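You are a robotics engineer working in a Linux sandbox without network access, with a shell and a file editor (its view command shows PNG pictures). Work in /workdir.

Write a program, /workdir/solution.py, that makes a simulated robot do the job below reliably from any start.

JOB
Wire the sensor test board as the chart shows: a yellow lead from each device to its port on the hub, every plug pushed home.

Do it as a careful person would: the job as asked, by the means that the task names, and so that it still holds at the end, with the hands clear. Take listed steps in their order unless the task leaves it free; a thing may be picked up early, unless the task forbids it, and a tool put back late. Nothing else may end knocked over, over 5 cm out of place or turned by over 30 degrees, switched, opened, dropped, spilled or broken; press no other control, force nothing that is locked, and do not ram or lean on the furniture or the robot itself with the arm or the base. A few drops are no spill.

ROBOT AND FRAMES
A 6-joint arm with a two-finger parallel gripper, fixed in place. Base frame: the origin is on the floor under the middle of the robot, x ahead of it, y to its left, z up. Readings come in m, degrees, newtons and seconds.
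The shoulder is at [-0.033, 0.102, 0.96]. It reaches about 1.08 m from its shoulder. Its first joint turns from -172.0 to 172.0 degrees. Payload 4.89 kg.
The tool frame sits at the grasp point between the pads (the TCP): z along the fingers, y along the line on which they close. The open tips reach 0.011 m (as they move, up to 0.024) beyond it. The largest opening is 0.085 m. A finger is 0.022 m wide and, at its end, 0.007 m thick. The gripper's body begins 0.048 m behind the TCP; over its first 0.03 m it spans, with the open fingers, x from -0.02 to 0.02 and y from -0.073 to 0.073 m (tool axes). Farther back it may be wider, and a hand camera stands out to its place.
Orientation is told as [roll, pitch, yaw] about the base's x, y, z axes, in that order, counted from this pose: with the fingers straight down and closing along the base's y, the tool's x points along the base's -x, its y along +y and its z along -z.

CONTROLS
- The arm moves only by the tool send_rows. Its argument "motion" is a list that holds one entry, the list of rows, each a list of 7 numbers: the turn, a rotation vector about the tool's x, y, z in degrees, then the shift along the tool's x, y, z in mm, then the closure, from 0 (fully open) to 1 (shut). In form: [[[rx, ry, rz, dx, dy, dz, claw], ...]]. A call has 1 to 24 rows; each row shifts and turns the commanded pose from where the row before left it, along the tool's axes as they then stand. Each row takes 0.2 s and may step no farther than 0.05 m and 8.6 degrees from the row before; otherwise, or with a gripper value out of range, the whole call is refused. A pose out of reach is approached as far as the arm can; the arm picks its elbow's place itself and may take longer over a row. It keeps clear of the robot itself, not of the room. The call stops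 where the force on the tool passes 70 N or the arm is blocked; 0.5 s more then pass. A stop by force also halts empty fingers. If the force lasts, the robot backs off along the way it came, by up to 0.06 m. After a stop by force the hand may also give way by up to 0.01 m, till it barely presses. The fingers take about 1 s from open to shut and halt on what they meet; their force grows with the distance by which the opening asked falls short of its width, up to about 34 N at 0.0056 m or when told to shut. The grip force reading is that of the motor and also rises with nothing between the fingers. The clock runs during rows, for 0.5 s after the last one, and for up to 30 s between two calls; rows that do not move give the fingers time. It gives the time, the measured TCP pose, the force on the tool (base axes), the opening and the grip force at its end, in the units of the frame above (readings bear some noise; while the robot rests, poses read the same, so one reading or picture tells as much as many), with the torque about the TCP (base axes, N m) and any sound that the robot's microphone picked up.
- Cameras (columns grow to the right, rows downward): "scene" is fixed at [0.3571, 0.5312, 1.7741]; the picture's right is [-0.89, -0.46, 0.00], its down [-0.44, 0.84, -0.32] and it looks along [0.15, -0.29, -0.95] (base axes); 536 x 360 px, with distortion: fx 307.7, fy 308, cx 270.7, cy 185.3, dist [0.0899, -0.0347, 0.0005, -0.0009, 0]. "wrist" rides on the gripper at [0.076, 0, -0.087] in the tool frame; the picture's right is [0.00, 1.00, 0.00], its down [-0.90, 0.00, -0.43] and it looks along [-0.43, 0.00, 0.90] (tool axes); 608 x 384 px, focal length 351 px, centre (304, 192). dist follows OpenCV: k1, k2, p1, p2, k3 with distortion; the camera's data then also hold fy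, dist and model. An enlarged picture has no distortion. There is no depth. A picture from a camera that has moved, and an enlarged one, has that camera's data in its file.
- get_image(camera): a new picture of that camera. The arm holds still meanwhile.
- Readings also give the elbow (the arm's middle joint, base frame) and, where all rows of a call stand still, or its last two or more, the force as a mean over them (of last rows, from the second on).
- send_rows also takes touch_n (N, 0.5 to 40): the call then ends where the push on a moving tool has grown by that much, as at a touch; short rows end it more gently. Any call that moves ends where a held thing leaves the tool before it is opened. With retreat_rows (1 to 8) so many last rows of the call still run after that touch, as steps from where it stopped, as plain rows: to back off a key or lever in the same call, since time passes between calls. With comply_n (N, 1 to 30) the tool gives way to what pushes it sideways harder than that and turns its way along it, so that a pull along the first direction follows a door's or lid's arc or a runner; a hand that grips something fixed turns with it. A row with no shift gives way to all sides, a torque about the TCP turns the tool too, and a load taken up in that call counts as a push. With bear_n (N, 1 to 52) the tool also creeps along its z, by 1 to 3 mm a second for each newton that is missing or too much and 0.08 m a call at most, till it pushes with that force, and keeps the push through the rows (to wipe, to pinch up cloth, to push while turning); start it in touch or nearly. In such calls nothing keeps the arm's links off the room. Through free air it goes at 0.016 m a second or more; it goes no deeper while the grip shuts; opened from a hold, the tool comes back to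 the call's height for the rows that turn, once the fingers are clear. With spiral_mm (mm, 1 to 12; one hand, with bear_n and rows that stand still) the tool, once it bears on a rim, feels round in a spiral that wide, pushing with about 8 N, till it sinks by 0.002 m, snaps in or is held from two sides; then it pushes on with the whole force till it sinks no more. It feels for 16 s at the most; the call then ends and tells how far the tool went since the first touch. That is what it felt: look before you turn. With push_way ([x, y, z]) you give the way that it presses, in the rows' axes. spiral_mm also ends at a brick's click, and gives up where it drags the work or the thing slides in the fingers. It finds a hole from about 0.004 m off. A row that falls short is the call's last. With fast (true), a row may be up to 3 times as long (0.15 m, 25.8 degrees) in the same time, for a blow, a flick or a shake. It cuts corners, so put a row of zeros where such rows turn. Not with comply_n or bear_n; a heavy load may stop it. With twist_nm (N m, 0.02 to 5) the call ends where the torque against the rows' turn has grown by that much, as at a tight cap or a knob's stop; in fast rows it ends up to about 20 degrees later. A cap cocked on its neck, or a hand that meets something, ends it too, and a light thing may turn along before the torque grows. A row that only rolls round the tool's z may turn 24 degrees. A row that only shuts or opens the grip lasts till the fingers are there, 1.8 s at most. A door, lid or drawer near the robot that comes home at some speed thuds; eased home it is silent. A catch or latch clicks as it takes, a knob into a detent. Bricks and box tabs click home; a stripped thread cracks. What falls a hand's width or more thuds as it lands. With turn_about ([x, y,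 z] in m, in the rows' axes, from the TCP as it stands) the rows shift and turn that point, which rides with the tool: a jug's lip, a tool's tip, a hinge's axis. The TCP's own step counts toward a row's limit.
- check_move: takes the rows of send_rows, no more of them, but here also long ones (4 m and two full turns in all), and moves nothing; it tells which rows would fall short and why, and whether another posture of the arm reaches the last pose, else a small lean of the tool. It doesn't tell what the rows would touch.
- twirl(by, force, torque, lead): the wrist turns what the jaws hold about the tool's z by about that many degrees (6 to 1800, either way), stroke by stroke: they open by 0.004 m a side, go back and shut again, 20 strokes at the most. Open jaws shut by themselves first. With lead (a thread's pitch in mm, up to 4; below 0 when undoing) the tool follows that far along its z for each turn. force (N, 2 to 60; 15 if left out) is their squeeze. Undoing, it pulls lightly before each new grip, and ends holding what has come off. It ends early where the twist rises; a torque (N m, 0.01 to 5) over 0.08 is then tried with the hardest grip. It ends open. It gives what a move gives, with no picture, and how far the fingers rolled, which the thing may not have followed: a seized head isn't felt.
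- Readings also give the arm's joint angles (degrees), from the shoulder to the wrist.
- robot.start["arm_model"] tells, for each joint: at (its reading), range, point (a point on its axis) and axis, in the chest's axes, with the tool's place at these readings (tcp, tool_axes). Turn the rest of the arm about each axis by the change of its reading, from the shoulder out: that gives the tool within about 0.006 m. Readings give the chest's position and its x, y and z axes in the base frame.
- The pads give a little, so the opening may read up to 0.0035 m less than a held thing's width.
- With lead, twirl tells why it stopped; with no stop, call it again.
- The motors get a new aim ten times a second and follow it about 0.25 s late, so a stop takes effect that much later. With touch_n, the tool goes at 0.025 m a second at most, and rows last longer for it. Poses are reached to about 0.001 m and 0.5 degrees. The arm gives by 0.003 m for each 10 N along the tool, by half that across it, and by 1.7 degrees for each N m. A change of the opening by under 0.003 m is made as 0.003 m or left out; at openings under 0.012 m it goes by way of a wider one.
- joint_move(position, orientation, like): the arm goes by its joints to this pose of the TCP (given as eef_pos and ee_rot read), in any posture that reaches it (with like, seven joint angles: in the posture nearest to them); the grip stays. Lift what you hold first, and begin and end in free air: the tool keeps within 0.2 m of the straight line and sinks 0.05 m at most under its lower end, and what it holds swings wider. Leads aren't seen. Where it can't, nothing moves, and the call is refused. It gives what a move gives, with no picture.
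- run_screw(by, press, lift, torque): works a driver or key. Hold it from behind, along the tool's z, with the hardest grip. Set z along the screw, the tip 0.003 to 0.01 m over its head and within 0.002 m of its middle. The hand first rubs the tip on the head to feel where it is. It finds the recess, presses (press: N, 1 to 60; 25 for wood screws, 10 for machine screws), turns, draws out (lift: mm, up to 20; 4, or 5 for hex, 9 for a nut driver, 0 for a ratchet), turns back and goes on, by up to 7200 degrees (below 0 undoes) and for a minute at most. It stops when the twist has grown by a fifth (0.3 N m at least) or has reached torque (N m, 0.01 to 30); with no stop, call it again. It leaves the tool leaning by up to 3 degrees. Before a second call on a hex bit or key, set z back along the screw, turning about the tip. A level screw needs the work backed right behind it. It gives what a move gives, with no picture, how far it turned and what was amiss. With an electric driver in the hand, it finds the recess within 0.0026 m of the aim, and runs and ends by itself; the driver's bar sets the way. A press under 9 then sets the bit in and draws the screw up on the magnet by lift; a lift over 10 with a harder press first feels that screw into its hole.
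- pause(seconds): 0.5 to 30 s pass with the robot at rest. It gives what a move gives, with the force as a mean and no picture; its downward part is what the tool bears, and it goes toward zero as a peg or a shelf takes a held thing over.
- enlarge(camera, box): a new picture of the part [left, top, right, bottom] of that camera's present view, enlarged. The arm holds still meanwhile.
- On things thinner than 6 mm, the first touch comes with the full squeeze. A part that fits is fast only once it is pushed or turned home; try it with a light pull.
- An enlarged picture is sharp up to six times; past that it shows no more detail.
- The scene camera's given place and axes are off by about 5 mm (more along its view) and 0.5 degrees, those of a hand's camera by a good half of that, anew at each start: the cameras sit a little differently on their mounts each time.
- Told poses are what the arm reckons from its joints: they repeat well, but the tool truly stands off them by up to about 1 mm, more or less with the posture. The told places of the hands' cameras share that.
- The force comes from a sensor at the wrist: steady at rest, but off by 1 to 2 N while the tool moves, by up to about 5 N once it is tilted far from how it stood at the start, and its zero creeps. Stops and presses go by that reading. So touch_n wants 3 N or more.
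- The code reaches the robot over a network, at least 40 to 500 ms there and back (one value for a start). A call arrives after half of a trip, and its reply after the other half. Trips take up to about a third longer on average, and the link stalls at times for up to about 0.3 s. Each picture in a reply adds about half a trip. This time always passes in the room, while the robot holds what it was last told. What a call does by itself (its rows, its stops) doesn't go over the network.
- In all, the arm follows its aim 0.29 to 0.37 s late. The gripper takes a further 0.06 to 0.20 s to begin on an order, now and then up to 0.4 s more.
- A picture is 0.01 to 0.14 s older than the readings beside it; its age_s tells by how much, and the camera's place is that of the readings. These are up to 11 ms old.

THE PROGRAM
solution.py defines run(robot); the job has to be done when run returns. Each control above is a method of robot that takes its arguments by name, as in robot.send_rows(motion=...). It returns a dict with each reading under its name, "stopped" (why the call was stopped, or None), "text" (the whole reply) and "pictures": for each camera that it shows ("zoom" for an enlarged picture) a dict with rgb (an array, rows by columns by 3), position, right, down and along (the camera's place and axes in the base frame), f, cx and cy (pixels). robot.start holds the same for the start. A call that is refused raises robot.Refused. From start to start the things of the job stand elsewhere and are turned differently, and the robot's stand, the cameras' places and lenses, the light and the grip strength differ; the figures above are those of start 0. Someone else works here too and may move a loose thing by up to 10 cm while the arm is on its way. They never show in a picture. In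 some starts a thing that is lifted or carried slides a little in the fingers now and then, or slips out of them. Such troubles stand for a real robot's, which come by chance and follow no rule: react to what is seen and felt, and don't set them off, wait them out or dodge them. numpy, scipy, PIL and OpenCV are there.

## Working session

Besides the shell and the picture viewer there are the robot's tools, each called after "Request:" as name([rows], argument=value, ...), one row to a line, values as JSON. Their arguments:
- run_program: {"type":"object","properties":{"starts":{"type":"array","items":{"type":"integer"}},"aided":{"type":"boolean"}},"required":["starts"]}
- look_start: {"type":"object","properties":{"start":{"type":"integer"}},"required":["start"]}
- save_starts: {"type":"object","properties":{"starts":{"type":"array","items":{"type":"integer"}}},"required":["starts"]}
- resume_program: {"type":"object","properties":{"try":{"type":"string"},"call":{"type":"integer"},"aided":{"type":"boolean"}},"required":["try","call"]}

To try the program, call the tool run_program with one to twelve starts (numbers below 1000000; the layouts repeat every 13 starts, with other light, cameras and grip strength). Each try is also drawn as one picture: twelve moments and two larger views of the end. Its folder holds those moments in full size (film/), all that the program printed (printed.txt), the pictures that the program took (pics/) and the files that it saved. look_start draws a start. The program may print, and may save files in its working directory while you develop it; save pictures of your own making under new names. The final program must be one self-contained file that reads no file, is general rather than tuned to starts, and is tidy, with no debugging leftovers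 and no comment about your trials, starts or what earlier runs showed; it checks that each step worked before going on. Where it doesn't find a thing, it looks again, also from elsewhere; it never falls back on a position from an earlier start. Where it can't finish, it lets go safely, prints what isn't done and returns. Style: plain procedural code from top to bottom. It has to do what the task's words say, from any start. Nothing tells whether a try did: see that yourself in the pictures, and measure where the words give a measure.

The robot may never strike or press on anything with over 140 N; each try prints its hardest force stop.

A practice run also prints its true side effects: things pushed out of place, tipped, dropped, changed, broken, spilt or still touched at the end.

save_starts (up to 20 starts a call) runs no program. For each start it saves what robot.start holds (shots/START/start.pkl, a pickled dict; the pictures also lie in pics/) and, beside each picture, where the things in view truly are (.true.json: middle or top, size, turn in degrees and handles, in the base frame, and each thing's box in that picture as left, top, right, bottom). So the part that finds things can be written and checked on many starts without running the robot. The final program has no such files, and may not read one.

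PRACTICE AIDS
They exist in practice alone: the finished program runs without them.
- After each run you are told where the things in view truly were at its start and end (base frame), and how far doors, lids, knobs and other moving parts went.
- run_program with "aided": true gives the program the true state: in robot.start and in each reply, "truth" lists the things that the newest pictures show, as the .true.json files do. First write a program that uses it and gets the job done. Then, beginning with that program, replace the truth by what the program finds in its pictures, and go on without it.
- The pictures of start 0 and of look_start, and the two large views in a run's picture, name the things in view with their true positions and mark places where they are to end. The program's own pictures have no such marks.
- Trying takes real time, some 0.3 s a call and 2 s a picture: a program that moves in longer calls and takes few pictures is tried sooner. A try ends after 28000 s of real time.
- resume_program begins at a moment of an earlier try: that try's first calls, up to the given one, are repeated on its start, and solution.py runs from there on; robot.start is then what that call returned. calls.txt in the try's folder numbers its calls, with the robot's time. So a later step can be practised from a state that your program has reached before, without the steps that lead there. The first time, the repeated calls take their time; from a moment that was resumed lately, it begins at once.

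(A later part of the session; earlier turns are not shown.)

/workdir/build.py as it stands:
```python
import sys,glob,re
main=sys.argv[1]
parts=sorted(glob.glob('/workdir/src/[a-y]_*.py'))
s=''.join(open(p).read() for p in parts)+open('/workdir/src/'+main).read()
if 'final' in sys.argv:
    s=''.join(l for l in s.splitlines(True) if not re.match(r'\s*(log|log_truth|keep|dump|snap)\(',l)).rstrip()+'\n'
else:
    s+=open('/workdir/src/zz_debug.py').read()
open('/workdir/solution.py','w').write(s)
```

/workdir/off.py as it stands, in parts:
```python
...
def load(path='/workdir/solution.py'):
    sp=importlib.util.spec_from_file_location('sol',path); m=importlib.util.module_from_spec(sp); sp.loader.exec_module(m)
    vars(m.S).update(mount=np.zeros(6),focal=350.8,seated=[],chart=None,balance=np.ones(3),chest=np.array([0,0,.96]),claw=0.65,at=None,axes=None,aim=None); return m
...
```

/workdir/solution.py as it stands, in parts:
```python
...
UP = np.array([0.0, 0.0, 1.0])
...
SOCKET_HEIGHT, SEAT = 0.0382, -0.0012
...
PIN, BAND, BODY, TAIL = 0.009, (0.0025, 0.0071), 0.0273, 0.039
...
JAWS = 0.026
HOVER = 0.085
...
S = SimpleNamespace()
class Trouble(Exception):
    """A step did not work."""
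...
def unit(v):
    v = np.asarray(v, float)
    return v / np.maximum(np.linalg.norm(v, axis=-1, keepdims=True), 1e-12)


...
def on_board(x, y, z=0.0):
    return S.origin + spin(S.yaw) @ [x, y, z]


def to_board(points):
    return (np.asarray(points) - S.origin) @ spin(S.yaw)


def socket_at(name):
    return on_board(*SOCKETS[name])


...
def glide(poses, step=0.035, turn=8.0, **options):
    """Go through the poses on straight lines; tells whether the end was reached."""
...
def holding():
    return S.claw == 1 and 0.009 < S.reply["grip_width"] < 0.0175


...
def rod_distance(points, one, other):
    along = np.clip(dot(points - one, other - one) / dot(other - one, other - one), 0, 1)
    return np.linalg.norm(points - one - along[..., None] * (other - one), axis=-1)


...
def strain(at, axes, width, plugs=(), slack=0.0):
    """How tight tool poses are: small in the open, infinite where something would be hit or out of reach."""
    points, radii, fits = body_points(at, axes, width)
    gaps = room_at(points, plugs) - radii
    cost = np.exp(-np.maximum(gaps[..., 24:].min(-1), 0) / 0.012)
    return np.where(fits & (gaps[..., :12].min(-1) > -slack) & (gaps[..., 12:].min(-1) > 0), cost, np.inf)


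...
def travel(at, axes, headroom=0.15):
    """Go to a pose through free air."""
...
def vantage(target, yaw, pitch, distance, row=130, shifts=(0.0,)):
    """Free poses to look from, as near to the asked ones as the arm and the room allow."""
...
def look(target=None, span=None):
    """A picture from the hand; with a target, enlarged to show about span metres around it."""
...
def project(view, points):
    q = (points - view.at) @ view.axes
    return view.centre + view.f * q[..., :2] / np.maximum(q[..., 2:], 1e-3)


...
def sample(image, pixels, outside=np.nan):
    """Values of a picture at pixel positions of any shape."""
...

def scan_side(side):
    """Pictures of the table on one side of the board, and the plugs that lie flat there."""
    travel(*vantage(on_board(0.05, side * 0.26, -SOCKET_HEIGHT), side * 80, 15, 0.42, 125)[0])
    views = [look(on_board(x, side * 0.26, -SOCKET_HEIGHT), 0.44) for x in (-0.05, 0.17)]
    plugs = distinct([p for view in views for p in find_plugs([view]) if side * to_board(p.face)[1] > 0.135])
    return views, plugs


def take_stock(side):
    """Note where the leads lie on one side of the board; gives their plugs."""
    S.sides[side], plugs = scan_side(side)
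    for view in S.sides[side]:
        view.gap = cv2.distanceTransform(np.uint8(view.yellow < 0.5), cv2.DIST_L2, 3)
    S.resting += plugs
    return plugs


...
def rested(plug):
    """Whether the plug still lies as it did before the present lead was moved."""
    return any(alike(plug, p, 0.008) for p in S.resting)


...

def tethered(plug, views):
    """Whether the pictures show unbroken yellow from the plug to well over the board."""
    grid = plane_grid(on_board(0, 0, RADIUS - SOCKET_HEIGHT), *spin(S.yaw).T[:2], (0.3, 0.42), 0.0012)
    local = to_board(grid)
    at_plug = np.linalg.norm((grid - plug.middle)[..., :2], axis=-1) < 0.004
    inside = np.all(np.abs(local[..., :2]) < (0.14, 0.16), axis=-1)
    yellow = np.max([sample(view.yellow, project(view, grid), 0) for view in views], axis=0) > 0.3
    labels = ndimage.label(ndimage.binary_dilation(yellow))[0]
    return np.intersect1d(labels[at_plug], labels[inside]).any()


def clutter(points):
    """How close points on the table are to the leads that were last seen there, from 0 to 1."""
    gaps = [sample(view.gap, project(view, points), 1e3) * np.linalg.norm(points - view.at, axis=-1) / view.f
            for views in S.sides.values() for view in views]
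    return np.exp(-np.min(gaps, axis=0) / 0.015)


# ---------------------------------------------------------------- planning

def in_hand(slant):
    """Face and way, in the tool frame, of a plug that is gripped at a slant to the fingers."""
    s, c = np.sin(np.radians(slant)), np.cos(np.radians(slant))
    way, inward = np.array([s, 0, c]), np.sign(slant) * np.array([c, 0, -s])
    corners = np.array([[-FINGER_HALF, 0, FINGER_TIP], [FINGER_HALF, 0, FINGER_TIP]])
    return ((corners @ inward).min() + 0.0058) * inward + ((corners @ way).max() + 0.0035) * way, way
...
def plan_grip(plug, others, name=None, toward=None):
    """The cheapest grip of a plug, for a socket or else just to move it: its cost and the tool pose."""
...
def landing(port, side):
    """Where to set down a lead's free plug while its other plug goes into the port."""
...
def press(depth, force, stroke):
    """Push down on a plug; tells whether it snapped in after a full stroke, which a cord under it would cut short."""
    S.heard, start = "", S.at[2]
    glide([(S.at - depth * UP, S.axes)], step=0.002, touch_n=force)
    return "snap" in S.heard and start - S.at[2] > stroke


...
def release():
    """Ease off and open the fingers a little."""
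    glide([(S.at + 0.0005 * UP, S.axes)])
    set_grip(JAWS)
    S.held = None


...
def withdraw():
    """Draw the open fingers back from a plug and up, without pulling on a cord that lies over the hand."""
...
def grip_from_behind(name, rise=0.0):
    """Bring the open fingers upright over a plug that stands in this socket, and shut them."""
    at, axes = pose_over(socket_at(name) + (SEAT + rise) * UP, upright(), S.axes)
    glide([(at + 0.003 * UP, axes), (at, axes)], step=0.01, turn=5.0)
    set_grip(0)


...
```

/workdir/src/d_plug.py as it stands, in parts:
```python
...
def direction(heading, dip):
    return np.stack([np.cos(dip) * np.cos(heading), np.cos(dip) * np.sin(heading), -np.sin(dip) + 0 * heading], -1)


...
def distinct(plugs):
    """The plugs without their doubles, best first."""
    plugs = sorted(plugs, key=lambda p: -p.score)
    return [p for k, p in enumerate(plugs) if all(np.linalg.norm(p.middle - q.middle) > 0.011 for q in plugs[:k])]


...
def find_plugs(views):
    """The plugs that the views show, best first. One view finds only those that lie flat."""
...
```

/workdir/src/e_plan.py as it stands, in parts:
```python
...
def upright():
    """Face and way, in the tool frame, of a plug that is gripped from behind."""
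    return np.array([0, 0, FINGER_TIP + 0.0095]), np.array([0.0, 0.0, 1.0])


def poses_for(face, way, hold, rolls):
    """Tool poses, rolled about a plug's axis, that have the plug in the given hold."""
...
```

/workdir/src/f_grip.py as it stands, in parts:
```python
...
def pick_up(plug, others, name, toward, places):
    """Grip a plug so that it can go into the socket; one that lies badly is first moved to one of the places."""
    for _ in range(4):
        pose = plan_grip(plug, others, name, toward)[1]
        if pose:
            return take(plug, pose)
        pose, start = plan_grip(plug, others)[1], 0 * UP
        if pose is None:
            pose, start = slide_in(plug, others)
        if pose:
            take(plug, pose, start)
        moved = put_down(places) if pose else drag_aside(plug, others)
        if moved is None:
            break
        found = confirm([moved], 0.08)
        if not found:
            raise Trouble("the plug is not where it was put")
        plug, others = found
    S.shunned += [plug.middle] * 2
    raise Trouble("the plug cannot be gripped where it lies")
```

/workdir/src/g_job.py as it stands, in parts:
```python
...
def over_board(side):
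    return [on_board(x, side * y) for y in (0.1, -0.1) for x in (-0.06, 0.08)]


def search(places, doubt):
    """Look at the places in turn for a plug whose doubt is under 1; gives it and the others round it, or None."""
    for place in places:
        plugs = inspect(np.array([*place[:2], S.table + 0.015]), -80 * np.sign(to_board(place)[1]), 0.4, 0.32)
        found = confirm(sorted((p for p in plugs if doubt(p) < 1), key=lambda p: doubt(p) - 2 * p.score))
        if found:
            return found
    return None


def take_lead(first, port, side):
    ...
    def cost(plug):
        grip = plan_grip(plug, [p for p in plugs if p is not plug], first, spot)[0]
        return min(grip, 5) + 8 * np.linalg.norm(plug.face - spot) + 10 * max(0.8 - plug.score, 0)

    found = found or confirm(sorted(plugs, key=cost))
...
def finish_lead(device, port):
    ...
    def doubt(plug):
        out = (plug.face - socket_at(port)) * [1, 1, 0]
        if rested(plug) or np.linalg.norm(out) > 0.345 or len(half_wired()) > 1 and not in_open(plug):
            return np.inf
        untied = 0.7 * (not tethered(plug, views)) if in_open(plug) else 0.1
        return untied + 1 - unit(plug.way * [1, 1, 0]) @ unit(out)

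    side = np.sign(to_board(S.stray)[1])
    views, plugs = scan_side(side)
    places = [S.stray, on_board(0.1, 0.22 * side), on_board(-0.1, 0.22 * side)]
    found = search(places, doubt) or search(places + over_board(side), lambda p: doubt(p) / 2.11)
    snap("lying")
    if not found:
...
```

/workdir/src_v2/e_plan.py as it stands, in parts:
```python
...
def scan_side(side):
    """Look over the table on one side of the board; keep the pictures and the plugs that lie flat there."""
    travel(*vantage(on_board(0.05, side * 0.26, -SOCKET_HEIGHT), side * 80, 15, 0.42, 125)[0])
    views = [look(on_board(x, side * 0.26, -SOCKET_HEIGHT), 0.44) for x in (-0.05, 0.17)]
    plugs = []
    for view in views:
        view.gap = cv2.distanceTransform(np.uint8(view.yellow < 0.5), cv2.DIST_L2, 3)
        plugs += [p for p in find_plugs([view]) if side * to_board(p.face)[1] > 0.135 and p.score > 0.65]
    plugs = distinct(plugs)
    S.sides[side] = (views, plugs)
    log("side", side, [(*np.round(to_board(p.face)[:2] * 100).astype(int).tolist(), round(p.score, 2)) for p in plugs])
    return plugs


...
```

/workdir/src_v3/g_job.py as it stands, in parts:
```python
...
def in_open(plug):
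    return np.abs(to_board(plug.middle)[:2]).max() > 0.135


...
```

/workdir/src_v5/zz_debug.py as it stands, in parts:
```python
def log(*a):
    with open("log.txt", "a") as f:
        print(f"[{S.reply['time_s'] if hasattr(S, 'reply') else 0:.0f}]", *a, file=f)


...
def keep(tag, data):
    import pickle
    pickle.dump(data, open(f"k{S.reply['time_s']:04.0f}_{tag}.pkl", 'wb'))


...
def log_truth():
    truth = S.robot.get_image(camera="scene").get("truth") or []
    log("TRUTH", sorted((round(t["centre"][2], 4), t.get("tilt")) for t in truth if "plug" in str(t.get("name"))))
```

View /workdir/v/tr0.png

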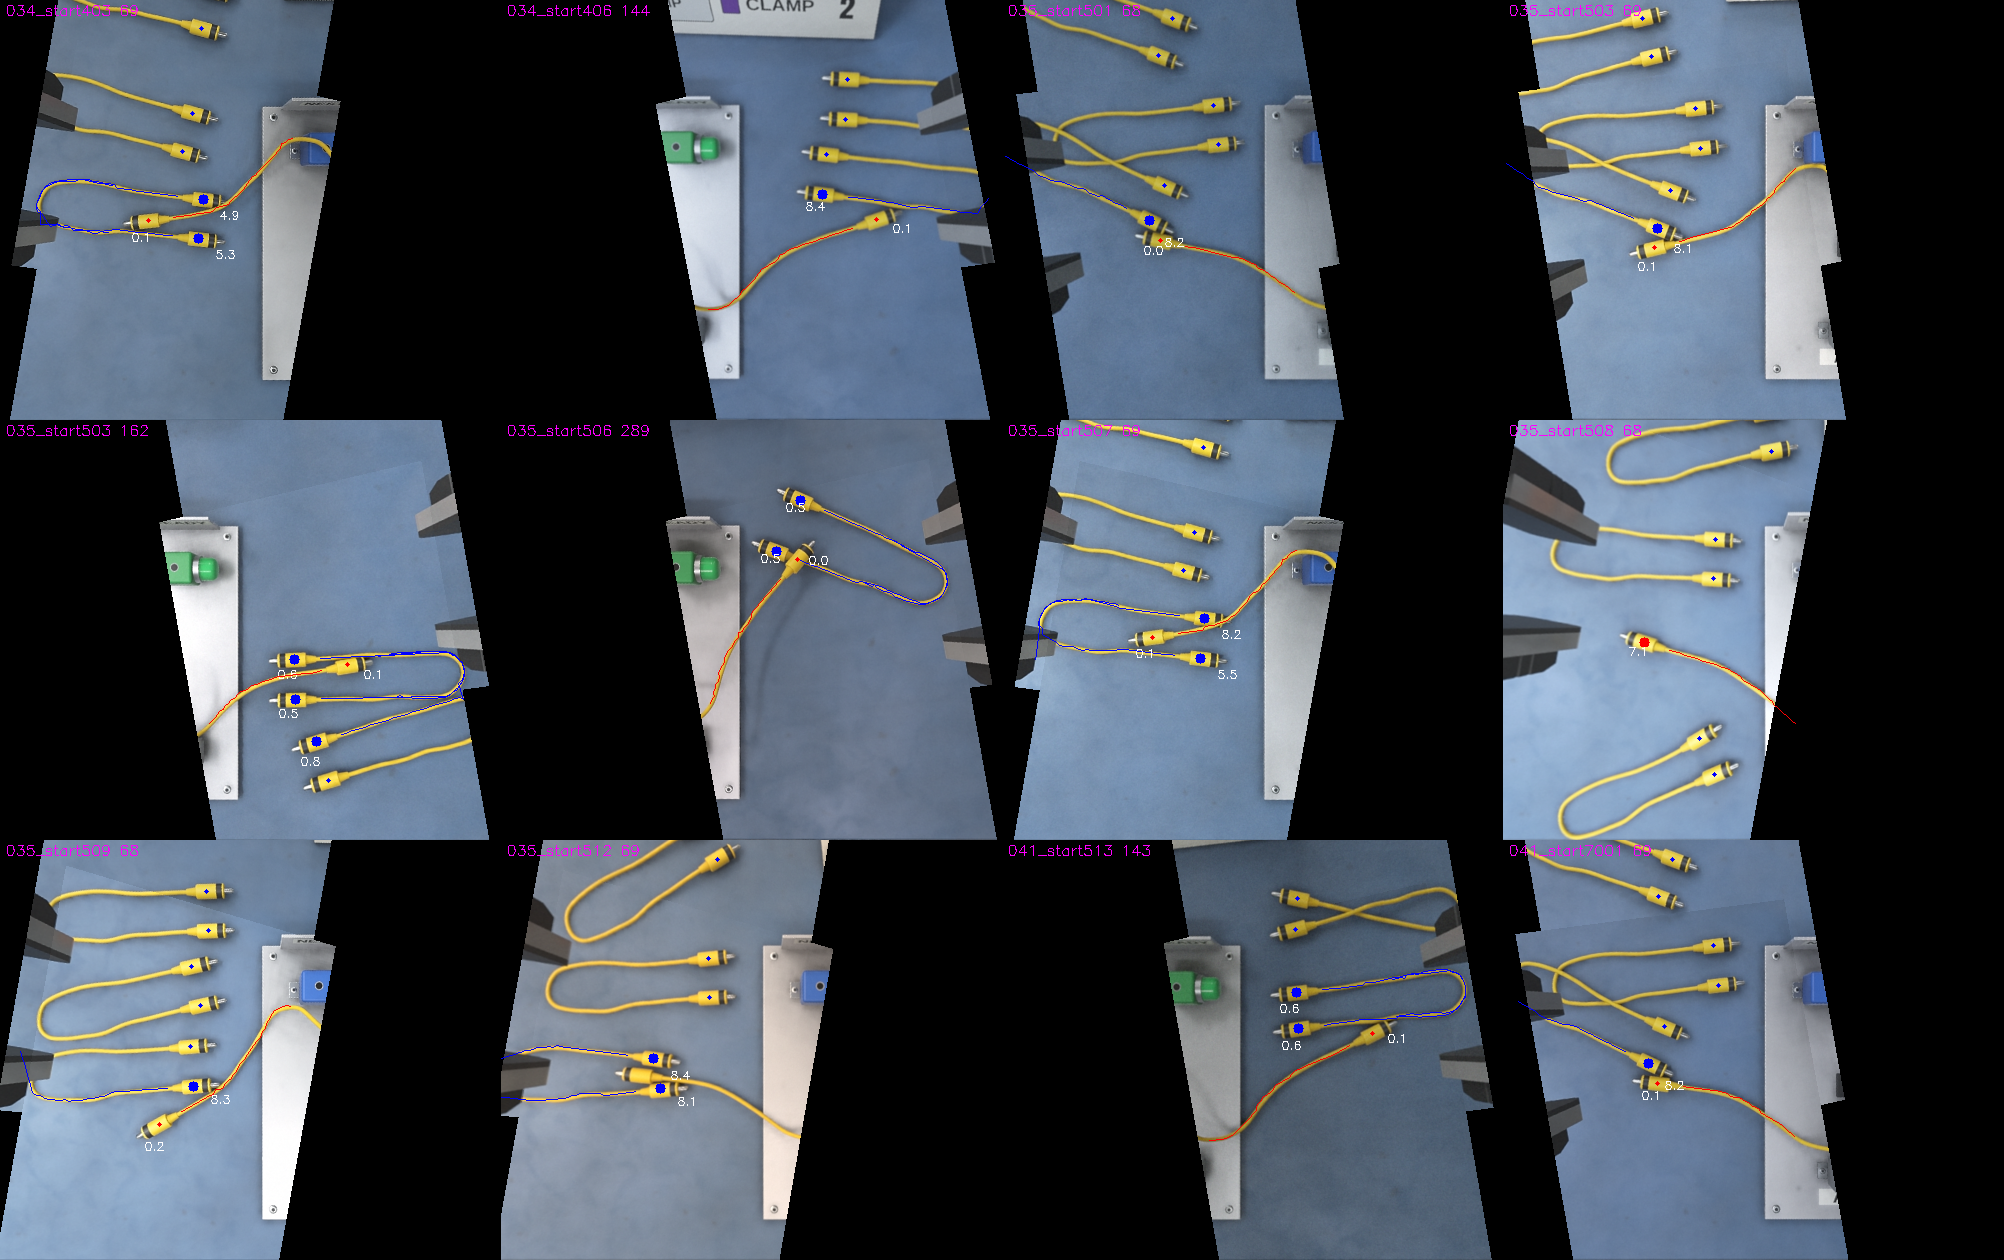

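View /workdir/v/tr1.png

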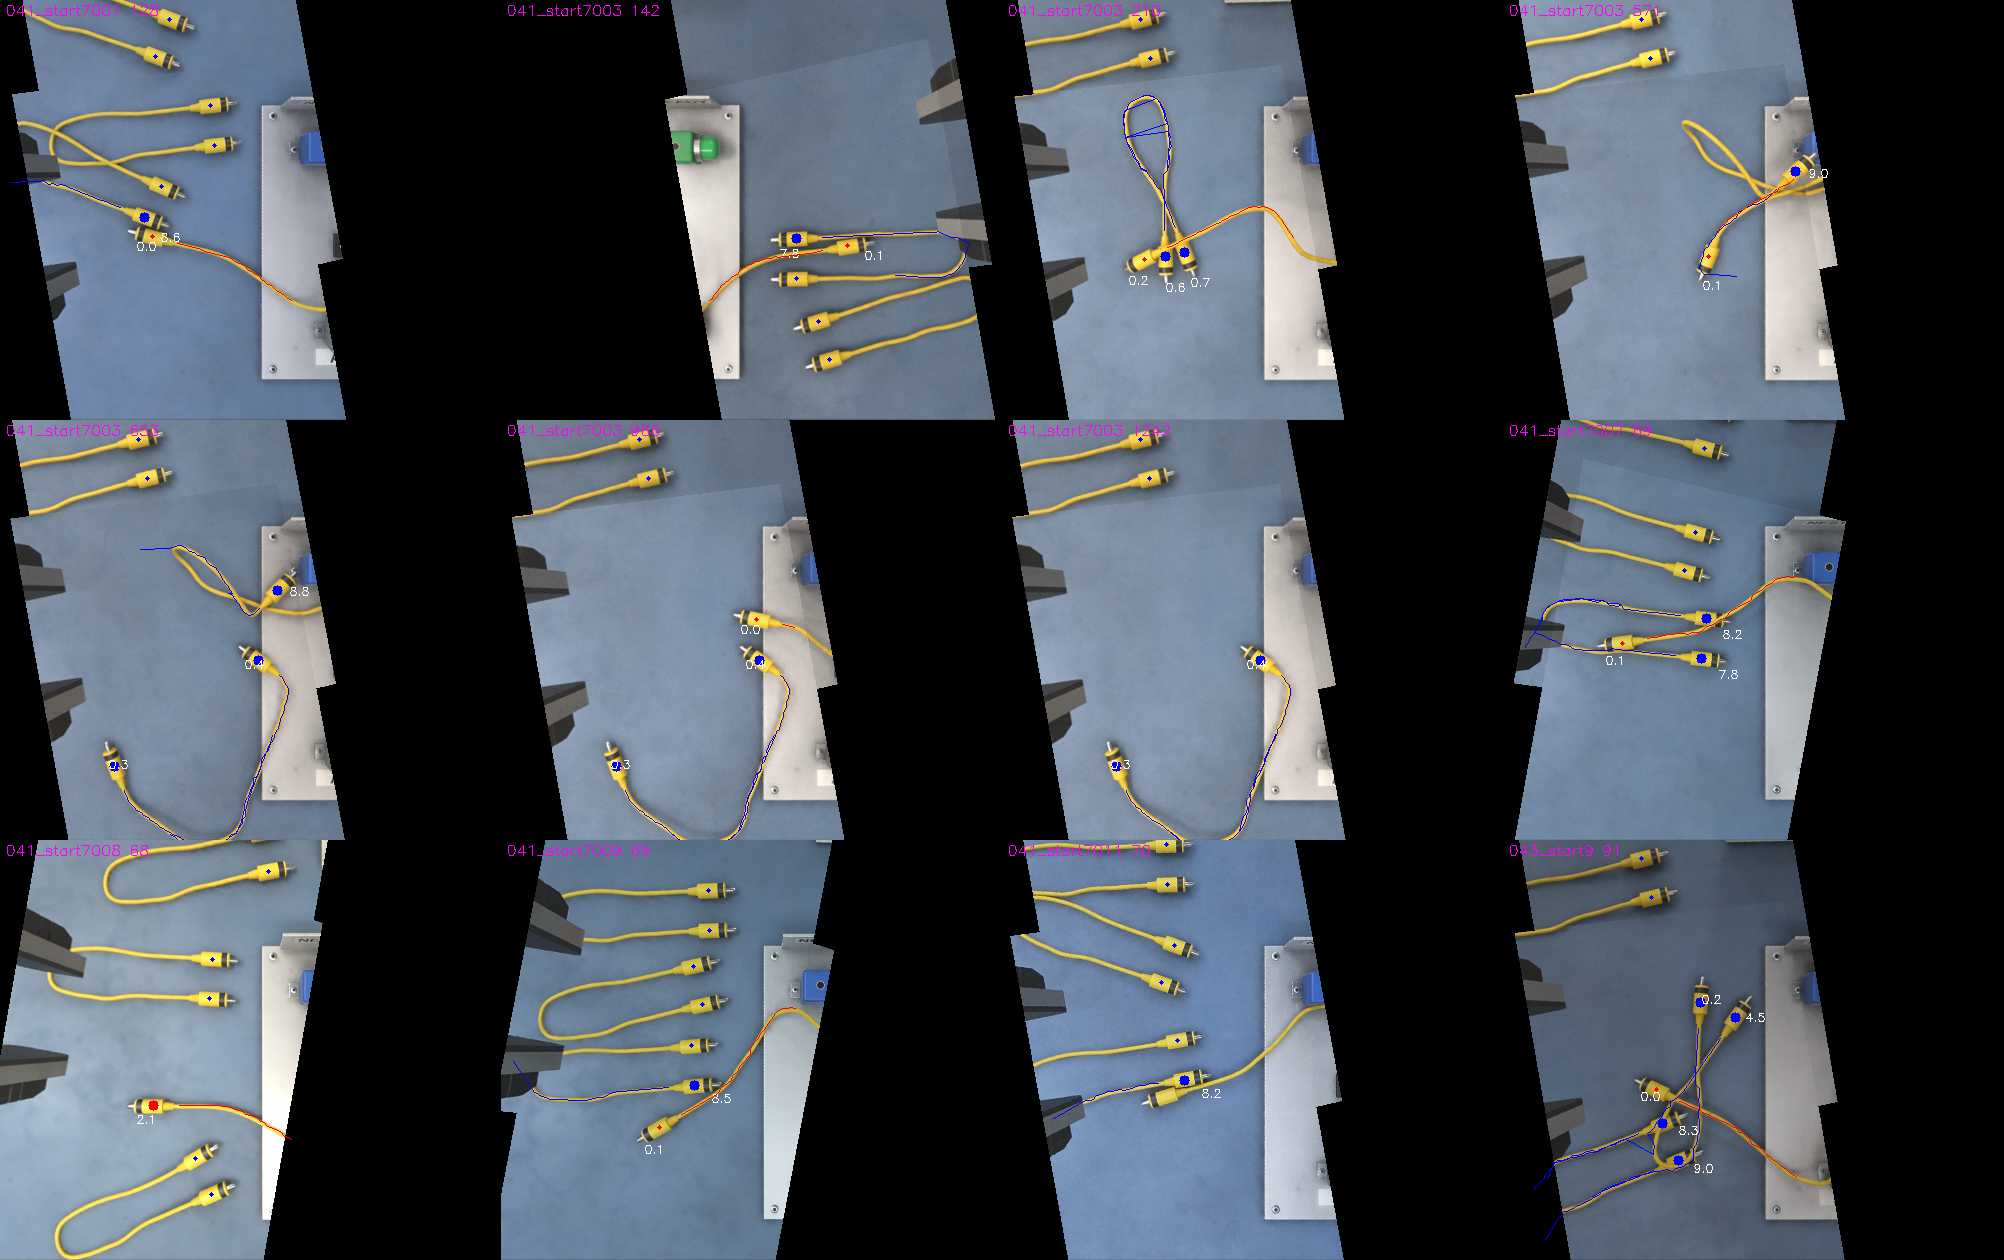

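View /workdir/v/tr2.png

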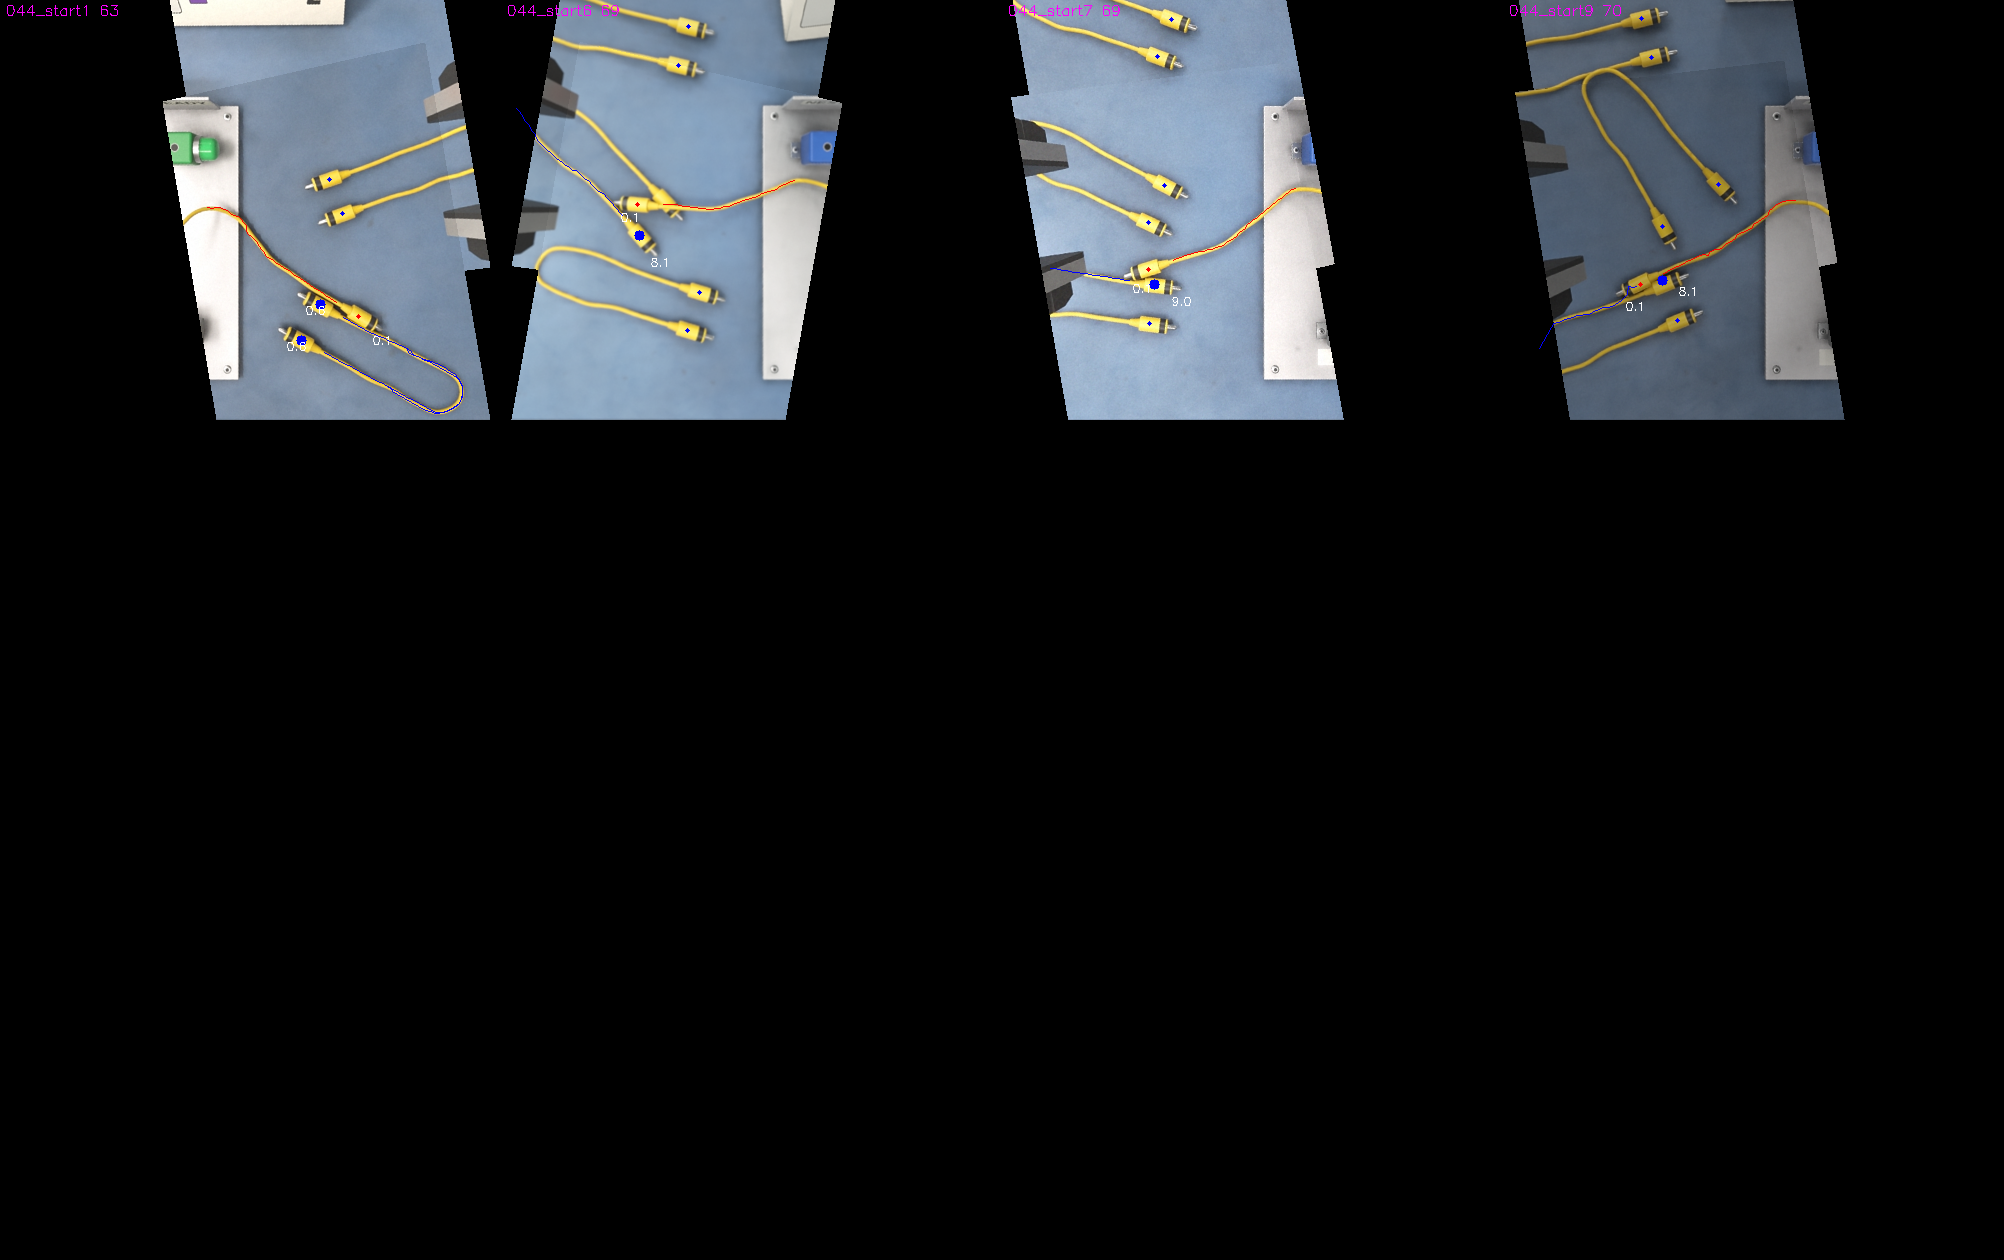

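```bash
cd /workdir && grep -l "HEARD.*pop" runs/0[23]*/log.txt | while read f; do a=$(grep -c "HEARD.*pop" $f); b=$(grep -c "pulled.*pop" $f); [ $a -gt $b ] && echo $f $a $b; done; ls runs/0[23]*/log.txt | wc -l; grep -l "come out" runs/*/printed.txt; grep -h HEARD runs/0[23]*/log.txt | sed 's/\[[0-9]*\]//' | sort | uniq -c
```

```text
runs/023_start7/log.txt 9 7
runs/024_start6/log.txt 9 6
runs/026_start100/log.txt 8 6
runs/028_start13/log.txt 23 16
runs/028_start14/log.txt 9 8
runs/028_start15/log.txt 18 12
runs/029_start206/log.txt 12 9
runs/034_start408/log.txt 5 4
45
runs/041_start7003/printed.txt
    227  HEARD pop
      2  HEARD pop, pop
     15  HEARD thud
      4  HEARD thud, thud
      2  HEARD thud, thud, thud
```

```bash
cd /workdir && grep -n -E "HEARD|pulled|TROUBLE|=====|check|SEATED" runs/034_start408/log.txt | cut -c1-220; grep -c "HEARD.*pop" runs/034*/log.txt
```

```text
4:[36] ===== BELT
9:[61] recheck (0.93, array([-0.1, -0.2,  0. ]))
10:[63] recheck (0.92, array([-0.3, -0. ,  0. ]))
22:[134] recheck (0.87, array([0.3, 0.1, 0. ]))
23:[136] recheck (0.86, array([-0. , -0.2,  0. ]))
31:[168] ===== GATE
36:[189] recheck (0.87, array([ 0.2, -0.1,  0. ]))
37:[191] recheck (0.87, array([-0.2, -0.2,  0. ]))
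49:[260] recheck (0.94, array([-0.7, -0.1,  0. ]))
50:[262] recheck (0.93, array([ 0.1, -0.2,  0. ]))
58:[297] ===== NEST B
63:[314] recheck (0.93, array([-0.3, -0.4,  0. ]))
64:[316] recheck (0.94, array([ 0., -0.,  0.]))
79:[392] recheck (0.89, array([ 0.4, -0.1,  0. ]))
80:[394] recheck (0.89, array([-0.2, -0. ,  0. ]))
88:[428] ===== READY
93:[449] recheck (0.92, array([ 0.6, -0.2,  0. ]))
94:[451] recheck (0.93, array([-0.4, -0. ,  0. ]))
105:[497] HEARD pop
106:[497] pulled pop 
117:[545] recheck (0.92, array([-0.4, -0.2,  0. ]))
118:[547] recheck (0.91, array([-0.2, -0.2,  0. ]))
126:[579] ===== CLAMP
131:[598] recheck (0.9, array([ 0.2, -0.1,  0. ]))
132:[600] recheck (0.89, array([0.2, 0. , 0. ]))
141:[639] HEARD pop
142:[639] pulled pop 
156:[697] recheck (0.94, array([-0.5, -0. ,  0. ]))
157:[699] recheck (0.93, array([0. , 0.7, 0.3]))
170:[739] HEARD pop
218:[907] check [1, 'BELT', 8, 'GATE', 5, 'NEST B', 7, 'READY', 2, 'CLAMP'] [[9, 9, 9, 7, 9, 9, 9, 9, 9, 9], [9, 8, 8, 9, 9, 9, 9, 9, 9, 9], [8, 9, 9, 9, 6, 8, 9, 6, 9, 9]]
219:[918] check [1, 'BELT', 8, 'GATE', 5, 'NEST B', 7, 'READY', 2, 'CLAMP'] [[9, 9, 9, 9, 9, 9, 9, 9, 9, 9], [9, 9, 9, 9, 9, 9, 9, 9, 9, -9223372036854775808], [9, 8, 9, 9, 9, 8, 9, -9223372036854775808, 9, 9]]
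220:[918] ===== NEST A
225:[932] recheck (0.94, array([-0.1, -0.3,  0. ]))
226:[934] recheck (0.94, array([-0.3, -0.1,  0. ]))
247:[1011] HEARD pop
248:[1011] pulled pop 
259:[1058] recheck (0.9, array([ 0.7, -0.7,  0. ]))
260:[1060] recheck (0.89, array([-0.5,  0. ,  0.1]))
268:[1089] ===== AIR
273:[1108] recheck (0.94, array([-0.2, -0.8,  0. ]))
274:[1111] recheck (0.94, array([-0.2,  0.3,  0. ]))
283:[1149] HEARD pop
284:[1149] pulled pop 
295:[1194] recheck (0.89, array([ 0.3, -0. ,  0. ]))
296:[1196] recheck (0.89, array([ 0.2, -0.1,  0. ]))
304:[1245] check [1, 'BELT', 8, 'GATE', 5, 'NEST B', 7, 'READY', 2, 'CLAMP', 3, 'NEST A', 6, 'AIR'] [[9, 9, 9, 8, 9, 9, 9, 9, 9, 9, 9, 9, 9, 9], [9, 8, 8, 9, 9, 7, 9, 9, 9, 9, 9, 3, 9, 9], [9, 9, 9, 9, 7, 8, 9, 6, 9, 9, 
305:[1245] SEATED 14
runs/034_start401/log.txt:4
runs/034_start402/log.txt:4
runs/034_start403/log.txt:4
runs/034_start404/log.txt:4
runs/034_start405/log.txt:4
runs/034_start406/log.txt:4
runs/034_start407/log.txt:4
runs/034_start408/log.txt:5
```

```bash
cd /workdir && cp -r src src_v6 && python3 - <<'EOF'
import re
def sub(path,a,b):
    s=open(path).read(); assert s.count(a)==1,(path,a,s.count(a)); open(path,'w').write(s.replace(a,b))
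s=open('src/d_plug.py').read()
i=s.index('def tethered'); j=s.index('def clutter')
s=s[:i]+'''def tethered(plug, views):
    """Whether the smoothest line of yellow from the plug's tail runs to well over the board."""
    turns = np.radians(np.arange(-30, 31, 6))
    ends, headings, costs = np.array([plug.face - TAIL * plug.way]), np.arctan2(-plug.way[1:2], -plug.way[0]), [0.0]
    for _ in range(60):
        headings = np.add.outer(headings, turns).ravel()
        ends = np.repeat(ends, len(turns), axis=0) + 0.004 * direction(headings, 0)
        yellow = np.max([sample(view.yellow, project(view, ends), 0) for view in views], axis=0)
        costs = np.add.outer(costs, turns ** 2).ravel() + 1 - yellow
        order = costs.argsort()
        cells = np.round(np.column_stack([ends[order] / 0.001, headings[order] / 0.1]))
        best = order[np.sort(np.unique(cells, axis=0, return_index=True)[1])][:150]
        ends, headings, costs = ends[best], headings[best], costs[best]
        if costs[0] > 8 or np.all(np.abs(to_board(ends[0])[:2]) < (0.14, 0.16)):
            return costs[0] <= 8
    return False


def crossed(plug, others):
    """Whether the cord behind a plug heads across that of another."""
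    line = plug.face - np.arange(0.04, 0.135, 0.005)[:, None] * plug.way
    return any(rod_distance(line, p.face, p.face - 0.17 * p.way).min() < 0.008 for p in others)


'''+s[j:]
open('src/d_plug.py','w').write(s)
sub('src/d_plug.py','''    plugs = distinct([p for view in views for p in find_plugs([view]) if side * to_board(p.face)[1] > 0.135])
''','''    for view in views:
        view.gap = cv2.distanceTransform(np.uint8(view.yellow < 0.5), cv2.DIST_L2, 3)
    plugs = distinct([p for view in views for p in find_plugs([view]) if side * to_board(p.face)[1] > 0.135])
''')
sub('src/d_plug.py','''    for view in S.sides[side]:
        view.gap = cv2.distanceTransform(np.uint8(view.yellow < 0.5), cv2.DIST_L2, 3)
''','')
sub('src/f_grip.py','''        if not found:
            raise Trouble("the plug is not where it was put")''','''        if not found or rested(found[0]):
            raise Trouble("the plug is not where it was put")''')
sub('src/g_job.py','''        if found:
            return found
    return None''','''        if found and doubt(found[0]) < 1:
            return found
    return None''')
sub('src/g_job.py','''        grip = plan_grip(plug, [p for p in plugs if p is not plug], first, spot)[0]
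        return min(grip, 5) + 8 * np.linalg.norm(plug.face - spot) + 10 * max(0.8 - plug.score, 0)
''','''        others = [p for p in plugs if p is not plug]
        grip = min(plan_grip(plug, others, first, spot)[0], 5)
        return grip + crossed(plug, others) + 8 * np.linalg.norm(plug.face - spot) + 10 * max(0.8 - plug.score, 0)
''')
sub('src/g_job.py','''        untied = 0.7 * (not tethered(plug, views)) if in_open(plug) else 0.1
        return untied + 1 - unit(plug.way * [1, 1, 0]) @ unit(out)

    side = np.sign(to_board(S.stray)[1])
    views, plugs = scan_side(side)
    places = [S.stray, on_board(0.1, 0.22 * side), on_board(-0.1, 0.22 * side)]
    found = search(places, doubt) or search(places + over_board(side), lambda p: doubt(p) / 2.11)
''','''        untied = 0.1 if not in_open(plug) else 0 if tethered(plug, views) else np.inf if len(moved) > 1 else 0.7
        return untied + 1 - unit(plug.way * [1, 1, 0]) @ unit(out)

    side = np.sign(to_board(S.stray)[1])
    views, plugs = scan_side(side)
    moved = [p for p in plugs if not rested(p)]
    if len(moved) > 1:
        S.sides[side] = views
    places = [S.stray, on_board(0.1, 0.22 * side), on_board(-0.1, 0.22 * side)]
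    found = search(places, doubt) or search(places + over_board(side), lambda p: doubt(p) / 2.11)
''')
EOF
python3 build.py z_main.py && cp solution.py dbg.py && cp final_035.py solution.py && cat > t2.py <<'EOF'
import off,pickle,numpy as np,glob
m=off.load('/workdir/dbg.py'); S=m.S; m.log=lambda *a:None
for f in sorted(glob.glob('runs/042_start*/cross.pkl')):
    out,st=pickle.load(open(f,'rb')); vars(S).update(st)
    import cv2
    for side in (1,-1):
        for v in out[side]['views']: v.gap=cv2.distanceTransform(np.uint8(v.yellow<0.5),cv2.DIST_L2,3)
        S.sides[side]=out[side]['views']
    for side,port in ((1,1),(1,5),(-1,8)):
        S.landings=[]; spot=m.landing(port,side); pl=sorted(out[side]['plugs'],key=lambda p:p.face[0]); row=[]
        for p in pl:
            o=[q for q in pl if q is not p]
            row.append('%.2f%s'%(min(m.plan_grip(p,o,port,spot)[0],5)+8*np.linalg.norm(p.face-spot),'X' if m.crossed(p,o) else ' '))
        print(f[9:17],side,port,' '.join(row))
EOF
python3 t2.py
```

```text
Traceback (most recent call last):
  File "<stdin>", line 5, in <module>
ValueError: substring not found
Traceback (most recent call last):
  File "/workdir/t2.py", line 13, in <module>
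    row.append('%.2f%s'%(min(m.plan_grip(p,o,port,spot)[0],5)+8*np.linalg.norm(p.face-spot),'X' if m.crossed(p,o) else ' '))
                                                                                                   ^^^^^^^^^
AttributeError: module 'sol' has no attribute 'crossed'
```

```bash
cd /workdir && grep -n "def tethered\|def scan_side\|def clutter" src/*.py; diff -r src src_v6 && python3 - <<'EOF'
import re
def sub(path,a,b):
    s=open(path).read(); assert s.count(a)==1,(path,a,s.count(a)); open(path,'w').write(s.replace(a,b))
import glob
F=[f for f in glob.glob('src/[a-y]_*.py') if 'def tethered' in open(f).read()][0]
G=[f for f in glob.glob('src/[a-y]_*.py') if 'def scan_side' in open(f).read()][0]
s=open(F).read()
i=s.index('def tethered'); j=s.index('def clutter')
s=s[:i]+'''def tethered(plug, views):
    """Whether the smoothest line of yellow from the plug's tail runs to well over the board."""
    turns = np.radians(np.arange(-30, 31, 6))
    ends, headings, costs = np.array([plug.face - TAIL * plug.way]), np.arctan2(-plug.way[1:2], -plug.way[0]), [0.0]
    for _ in range(60):
        headings = np.add.outer(headings, turns).ravel()
        ends = np.repeat(ends, len(turns), axis=0) + 0.004 * direction(headings, 0)
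        yellow = np.max([sample(view.yellow, project(view, ends), 0) for view in views], axis=0)
        costs = np.add.outer(costs, turns ** 2).ravel() + 1 - yellow
        order = costs.argsort()
        cells = np.round(np.column_stack([ends[order] / 0.001, headings[order] / 0.1]))
        best = order[np.sort(np.unique(cells, axis=0, return_index=True)[1])][:150]
        ends, headings, costs = ends[best], headings[best], costs[best]
        if costs[0] > 8 or np.all(np.abs(to_board(ends[0])[:2]) < (0.14, 0.16)):
            return costs[0] <= 8
    return False


def crossed(plug, others):
    """Whether the cord behind a plug heads across that of another."""
    line = plug.face - np.arange(0.04, 0.135, 0.005)[:, None] * plug.way
    return any(rod_distance(line, p.face, p.face - 0.17 * p.way).min() < 0.008 for p in others)


'''+s[j:]
open(F,'w').write(s)
sub(G,'''    for view in S.sides[side]:
        view.gap = cv2.distanceTransform(np.uint8(view.yellow < 0.5), cv2.DIST_L2, 3)
''','')
sub(G,'''    plugs = distinct([p for view in views for p in find_plugs([view]) if side * to_board(p.face)[1] > 0.135])
''','''    for view in views:
        view.gap = cv2.distanceTransform(np.uint8(view.yellow < 0.5), cv2.DIST_L2, 3)
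    plugs = distinct([p for view in views for p in find_plugs([view]) if side * to_board(p.face)[1] > 0.135])
''')
sub('src/f_grip.py','''        if not found:
            raise Trouble("the plug is not where it was put")''','''        if not found or rested(found[0]):
            raise Trouble("the plug is not where it was put")''')
sub('src/g_job.py','''        if found:
            return found
    return None''','''        if found and doubt(found[0]) < 1:
            return found
    return None''')
sub('src/g_job.py','''        grip = plan_grip(plug, [p for p in plugs if p is not plug], first, spot)[0]
        return min(grip, 5) + 8 * np.linalg.norm(plug.face - spot) + 10 * max(0.8 - plug.score, 0)
''','''        others = [p for p in plugs if p is not plug]
        grip = min(plan_grip(plug, others, first, spot)[0], 5)
        return grip + crossed(plug, others) + 8 * np.linalg.norm(plug.face - spot) + 10 * max(0.8 - plug.score, 0)
''')
sub('src/g_job.py','''        untied = 0.7 * (not tethered(plug, views)) if in_open(plug) else 0.1
        return untied + 1 - unit(plug.way * [1, 1, 0]) @ unit(out)

    side = np.sign(to_board(S.stray)[1])
    views, plugs = scan_side(side)
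''','''        untied = 0.1 if not in_open(plug) else 0 if tethered(plug, views) else np.inf if len(moved) > 1 else 0.7
        return untied + 1 - unit(plug.way * [1, 1, 0]) @ unit(out)

    side = np.sign(to_board(S.stray)[1])
    views, plugs = scan_side(side)
    moved = [p for p in plugs if not rested(p)]
    if len(moved) > 1:
        S.sides[side] = views
''')
EOF
python3 build.py z_main.py && cp solution.py dbg.py && cp final_035.py solution.py && python3 t2.py
```

```text
src/e_plan.py:26:def scan_side(side):
src/e_plan.py:57:def tethered(plug, views):
src/e_plan.py:68:def clutter(points):
start1/c 1 1 2.56  2.30  2.25  2.41  6.17  6.45  7.31  7.56 
start1/c 1 5 2.55  2.32  2.34  2.50  6.27  6.54  7.40  7.65 
start1/c -1 8 2.57  2.27  2.10X 2.41X 3.13X 3.32 
start10/ 1 1 2.30  2.00  5.46  5.77  4.86X 7.33  4.87X
start10/ 1 5 2.54  2.23  5.33  5.64  4.70X 7.16  4.76X
start10/ -1 8 2.44  2.16  2.46  2.62  2.68  4.53 
start20/ 1 1 2.98  3.26  5.23  5.52X 3.41X 4.15  6.48  6.79 
start20/ 1 5 2.80  3.09  5.28  5.58X 3.35X 4.10  6.55  6.86 
start20/ -1 8 2.68  2.43  1.99  2.28  2.87  5.16 
start22/ 1 1 2.39  2.10  5.29  5.53X 3.17X 4.07  6.54  6.84 
start22/ 1 5 2.34  2.06  5.33  5.59X 3.21X 4.01  6.62  6.91 
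start22/ -1 8 2.66  2.46  2.46  2.39  2.39  2.69 
start5/c 1 1 2.46  2.45  3.53  5.51  3.98  4.80  4.61  7.48 
start5/c 1 5 2.43  2.46  3.52  5.60  3.97  4.79  4.70  7.56 
start5/c -1 8 2.00  2.34X 2.88X 3.10  3.50  3.81 
start6/c 1 1 3.06  2.87  2.95  5.28X 2.19X 2.59  5.95  6.26 
start6/c 1 5 2.96  2.77  2.72  5.19X 2.22X 2.61  6.00  6.31 
start6/c -1 8 2.22  2.45  2.94  3.16  3.97X 4.37X
start7/c 1 1 2.98  3.26  5.23  5.52X 3.17X 4.16  6.48  6.79 
start7/c 1 5 2.79  3.09  5.28  5.59X 3.20X 4.10  6.55  6.86 
start7/c -1 8 2.68  2.44  1.99  2.28  2.90  5.22 
start9/c 1 1 2.39  2.10  5.29  5.53X 3.39X 4.06  6.54  6.84 
start9/c 1 5 2.34  2.06  5.32  5.59X 3.32X 4.00  6.61  6.91 
start9/c -1 8 2.66  2.46  2.45  2.39  2.38  2.69 
```

```bash
cd /workdir && python3 - <<'EOF'
def sub(path,a,b):
    s=open(path).read(); assert s.count(a)==1,(path,a,s.count(a)); open(path,'w').write(s.replace(a,b))
s=open('src/e_plan.py').read()
i=s.index('def crossed'); j=s.index('def clutter')
s=s[:i]+'''def tangle(plug, plugs):
    """How near a plug lies to those of the plugs whose cords head across one another."""
    back = np.arange(0.04, 0.135, 0.005)[:, None]
    crossed = [p for p in plugs if any(rod_distance(p.face - back * p.way, q.face, q.face - 0.17 * q.way).min() < 0.008
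                                       for q in plugs if q is not p)]
    return sum(np.exp(-np.linalg.norm(plug.middle - p.middle) / 0.04) for p in crossed)


'''+s[j:]
open('src/e_plan.py','w').write(s)
sub('src/g_job.py','''        others = [p for p in plugs if p is not plug]
        grip = min(plan_grip(plug, others, first, spot)[0], 5)
        return grip + crossed(plug, others) + 8 * np.linalg.norm(plug.face - spot) + 10 * max(0.8 - plug.score, 0)
''','''        grip = plan_grip(plug, [p for p in plugs if p is not plug], first, spot)[0]
        return (min(grip, 5) + 1.5 * tangle(plug, plugs) + 8 * np.linalg.norm(plug.face - spot)
                + 10 * max(0.8 - plug.score, 0))
''')
s=open('src/z_main.py').read()
s+='''    try:
        probe_heights()
    except (Trouble, robot.Refused) as trouble:
        log("PROBE STOPPED", trouble)


def height_views(tag):
    out = []
    for yaw, pitch in ((70, -25), (0, -22), (-70, -25)):
        travel(*vantage(S.origin, np.degrees(S.yaw) + yaw, pitch, 0.38)[0], headroom=0.2)
        for name in S.seated:
            v = look(socket_at(name) + 0.015 * UP, 0.09)
            v.rgb = v.rgb.astype(np.uint8)
            del v.yellow, v.black
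            out.append((yaw, name, v))
    keep(tag, (out, S.robot.get_image(camera="scene").get("truth")))


def come_over(name, rise):
    at, axes = poses_for(socket_at(name) + SEAT * UP, -UP, upright(), range(0, 360, 10))
    cost = strain(at, axes, JAWS) + strain(at + 0.1 * UP, axes, JAWS).clip(0, 2)
    k = cost.argmin()
    travel(at[k] + HOVER * UP, axes[k], headroom=0.14)
    ok = glide([(at[k] + (rise + 0.003) * UP, axes[k])], step=0.005, touch_n=10)
    log("OVER", name, ok, S.reply["contact_force"])
    return ok


def probe_heights():
    rng = np.random.default_rng(int(S.origin[0] * 1e6))
    names = [S.seated[k] for k in rng.choice(len(S.seated), 3, replace=False)]
    for name in names:
        if come_over(name, 0):
            grip_from_behind(name)
            if holding() and S.reply["grip_width"] < 0.0155:
                S.heard, z = "", S.at[2]
                for _ in range(8):
                    glide([(S.at + 0.0015 * UP, S.axes)], step=0.002)
                    if "pop" in S.heard:
                        break
                log("UNSEATED", name, S.heard, round((S.at[2] - z) * 1000, 1))
        release()
        withdraw()
    log_truth()
    height_views("heights")
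    for name in names:
        if come_over(name, 0.027):
            grip_from_behind(name, 0.027)
            log("REPRESS", name, press(0.02, 28, -1), S.heard, np.round(S.at[2] - S.origin[2], 4))
        release()
        withdraw()
    log_truth()
'''
open('src/z_heights.py','w').write(s)
EOF
python3 build.py z_heights.py && python3 -c "
import ast;ast.parse(open('/workdir/solution.py').read())" && sed -n '/^def finish_lead/,/^def empty/p' solution.py; python3 -c "
for n in range(8000,8040): print(n,n%13,end='; ')"
```

```text
def finish_lead(device, port):
    """Find the free plug of the lead that is in the port, and push it into the device."""
    def doubt(plug):
        out = (plug.face - socket_at(port)) * [1, 1, 0]
        if rested(plug) or np.linalg.norm(out) > 0.345 or len(half_wired()) > 1 and not in_open(plug):
            return np.inf
        untied = 0.1 if not in_open(plug) else 0 if tethered(plug, views) else np.inf if len(moved) > 1 else 0.7
        return untied + 1 - unit(plug.way * [1, 1, 0]) @ unit(out)

    side = np.sign(to_board(S.stray)[1])
    views, plugs = scan_side(side)
    moved = [p for p in plugs if not rested(p)]
    if len(moved) > 1:
        S.sides[side] = views
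    places = [S.stray, on_board(0.1, 0.22 * side), on_board(-0.1, 0.22 * side)]
    found = search(places, doubt) or search(places + over_board(side), lambda p: doubt(p) / 2.11)
    snap("lying")
    if not found:
        S.stray = None
        raise Trouble("the lead's free plug was not found")
    S.resting += [p for p in plugs if np.linalg.norm(p.middle - found[0].middle) > 0.012]
    pick_up(*found, device, socket_at(port), round_socket(port, side))
    plug_in(device, socket_at(port))
    withdraw()
    snap("done")


def empty_sockets(yaws, pitch):
8000 5; 8001 6; 8002 7; 8003 8; 8004 9; 8005 10; 8006 11; 8007 12; 8008 0; 8009 1; 8010 2; 8011 3; 8012 4; 8013 5; 8014 6; 8015 7; 8016 8; 8017 9; 8018 10; 8019 11; 8020 12; 8021 0; 8022 1; 8023 2; 8024 3; 8025 4; 8026 5; 8027 6; 8028 7; 8029 8; 8030 9; 8031 10; 8032 11; 8033 12; 8034 0; 8035 1; 8036 2; 8037 3; 8038 4; 8039 5; 
```

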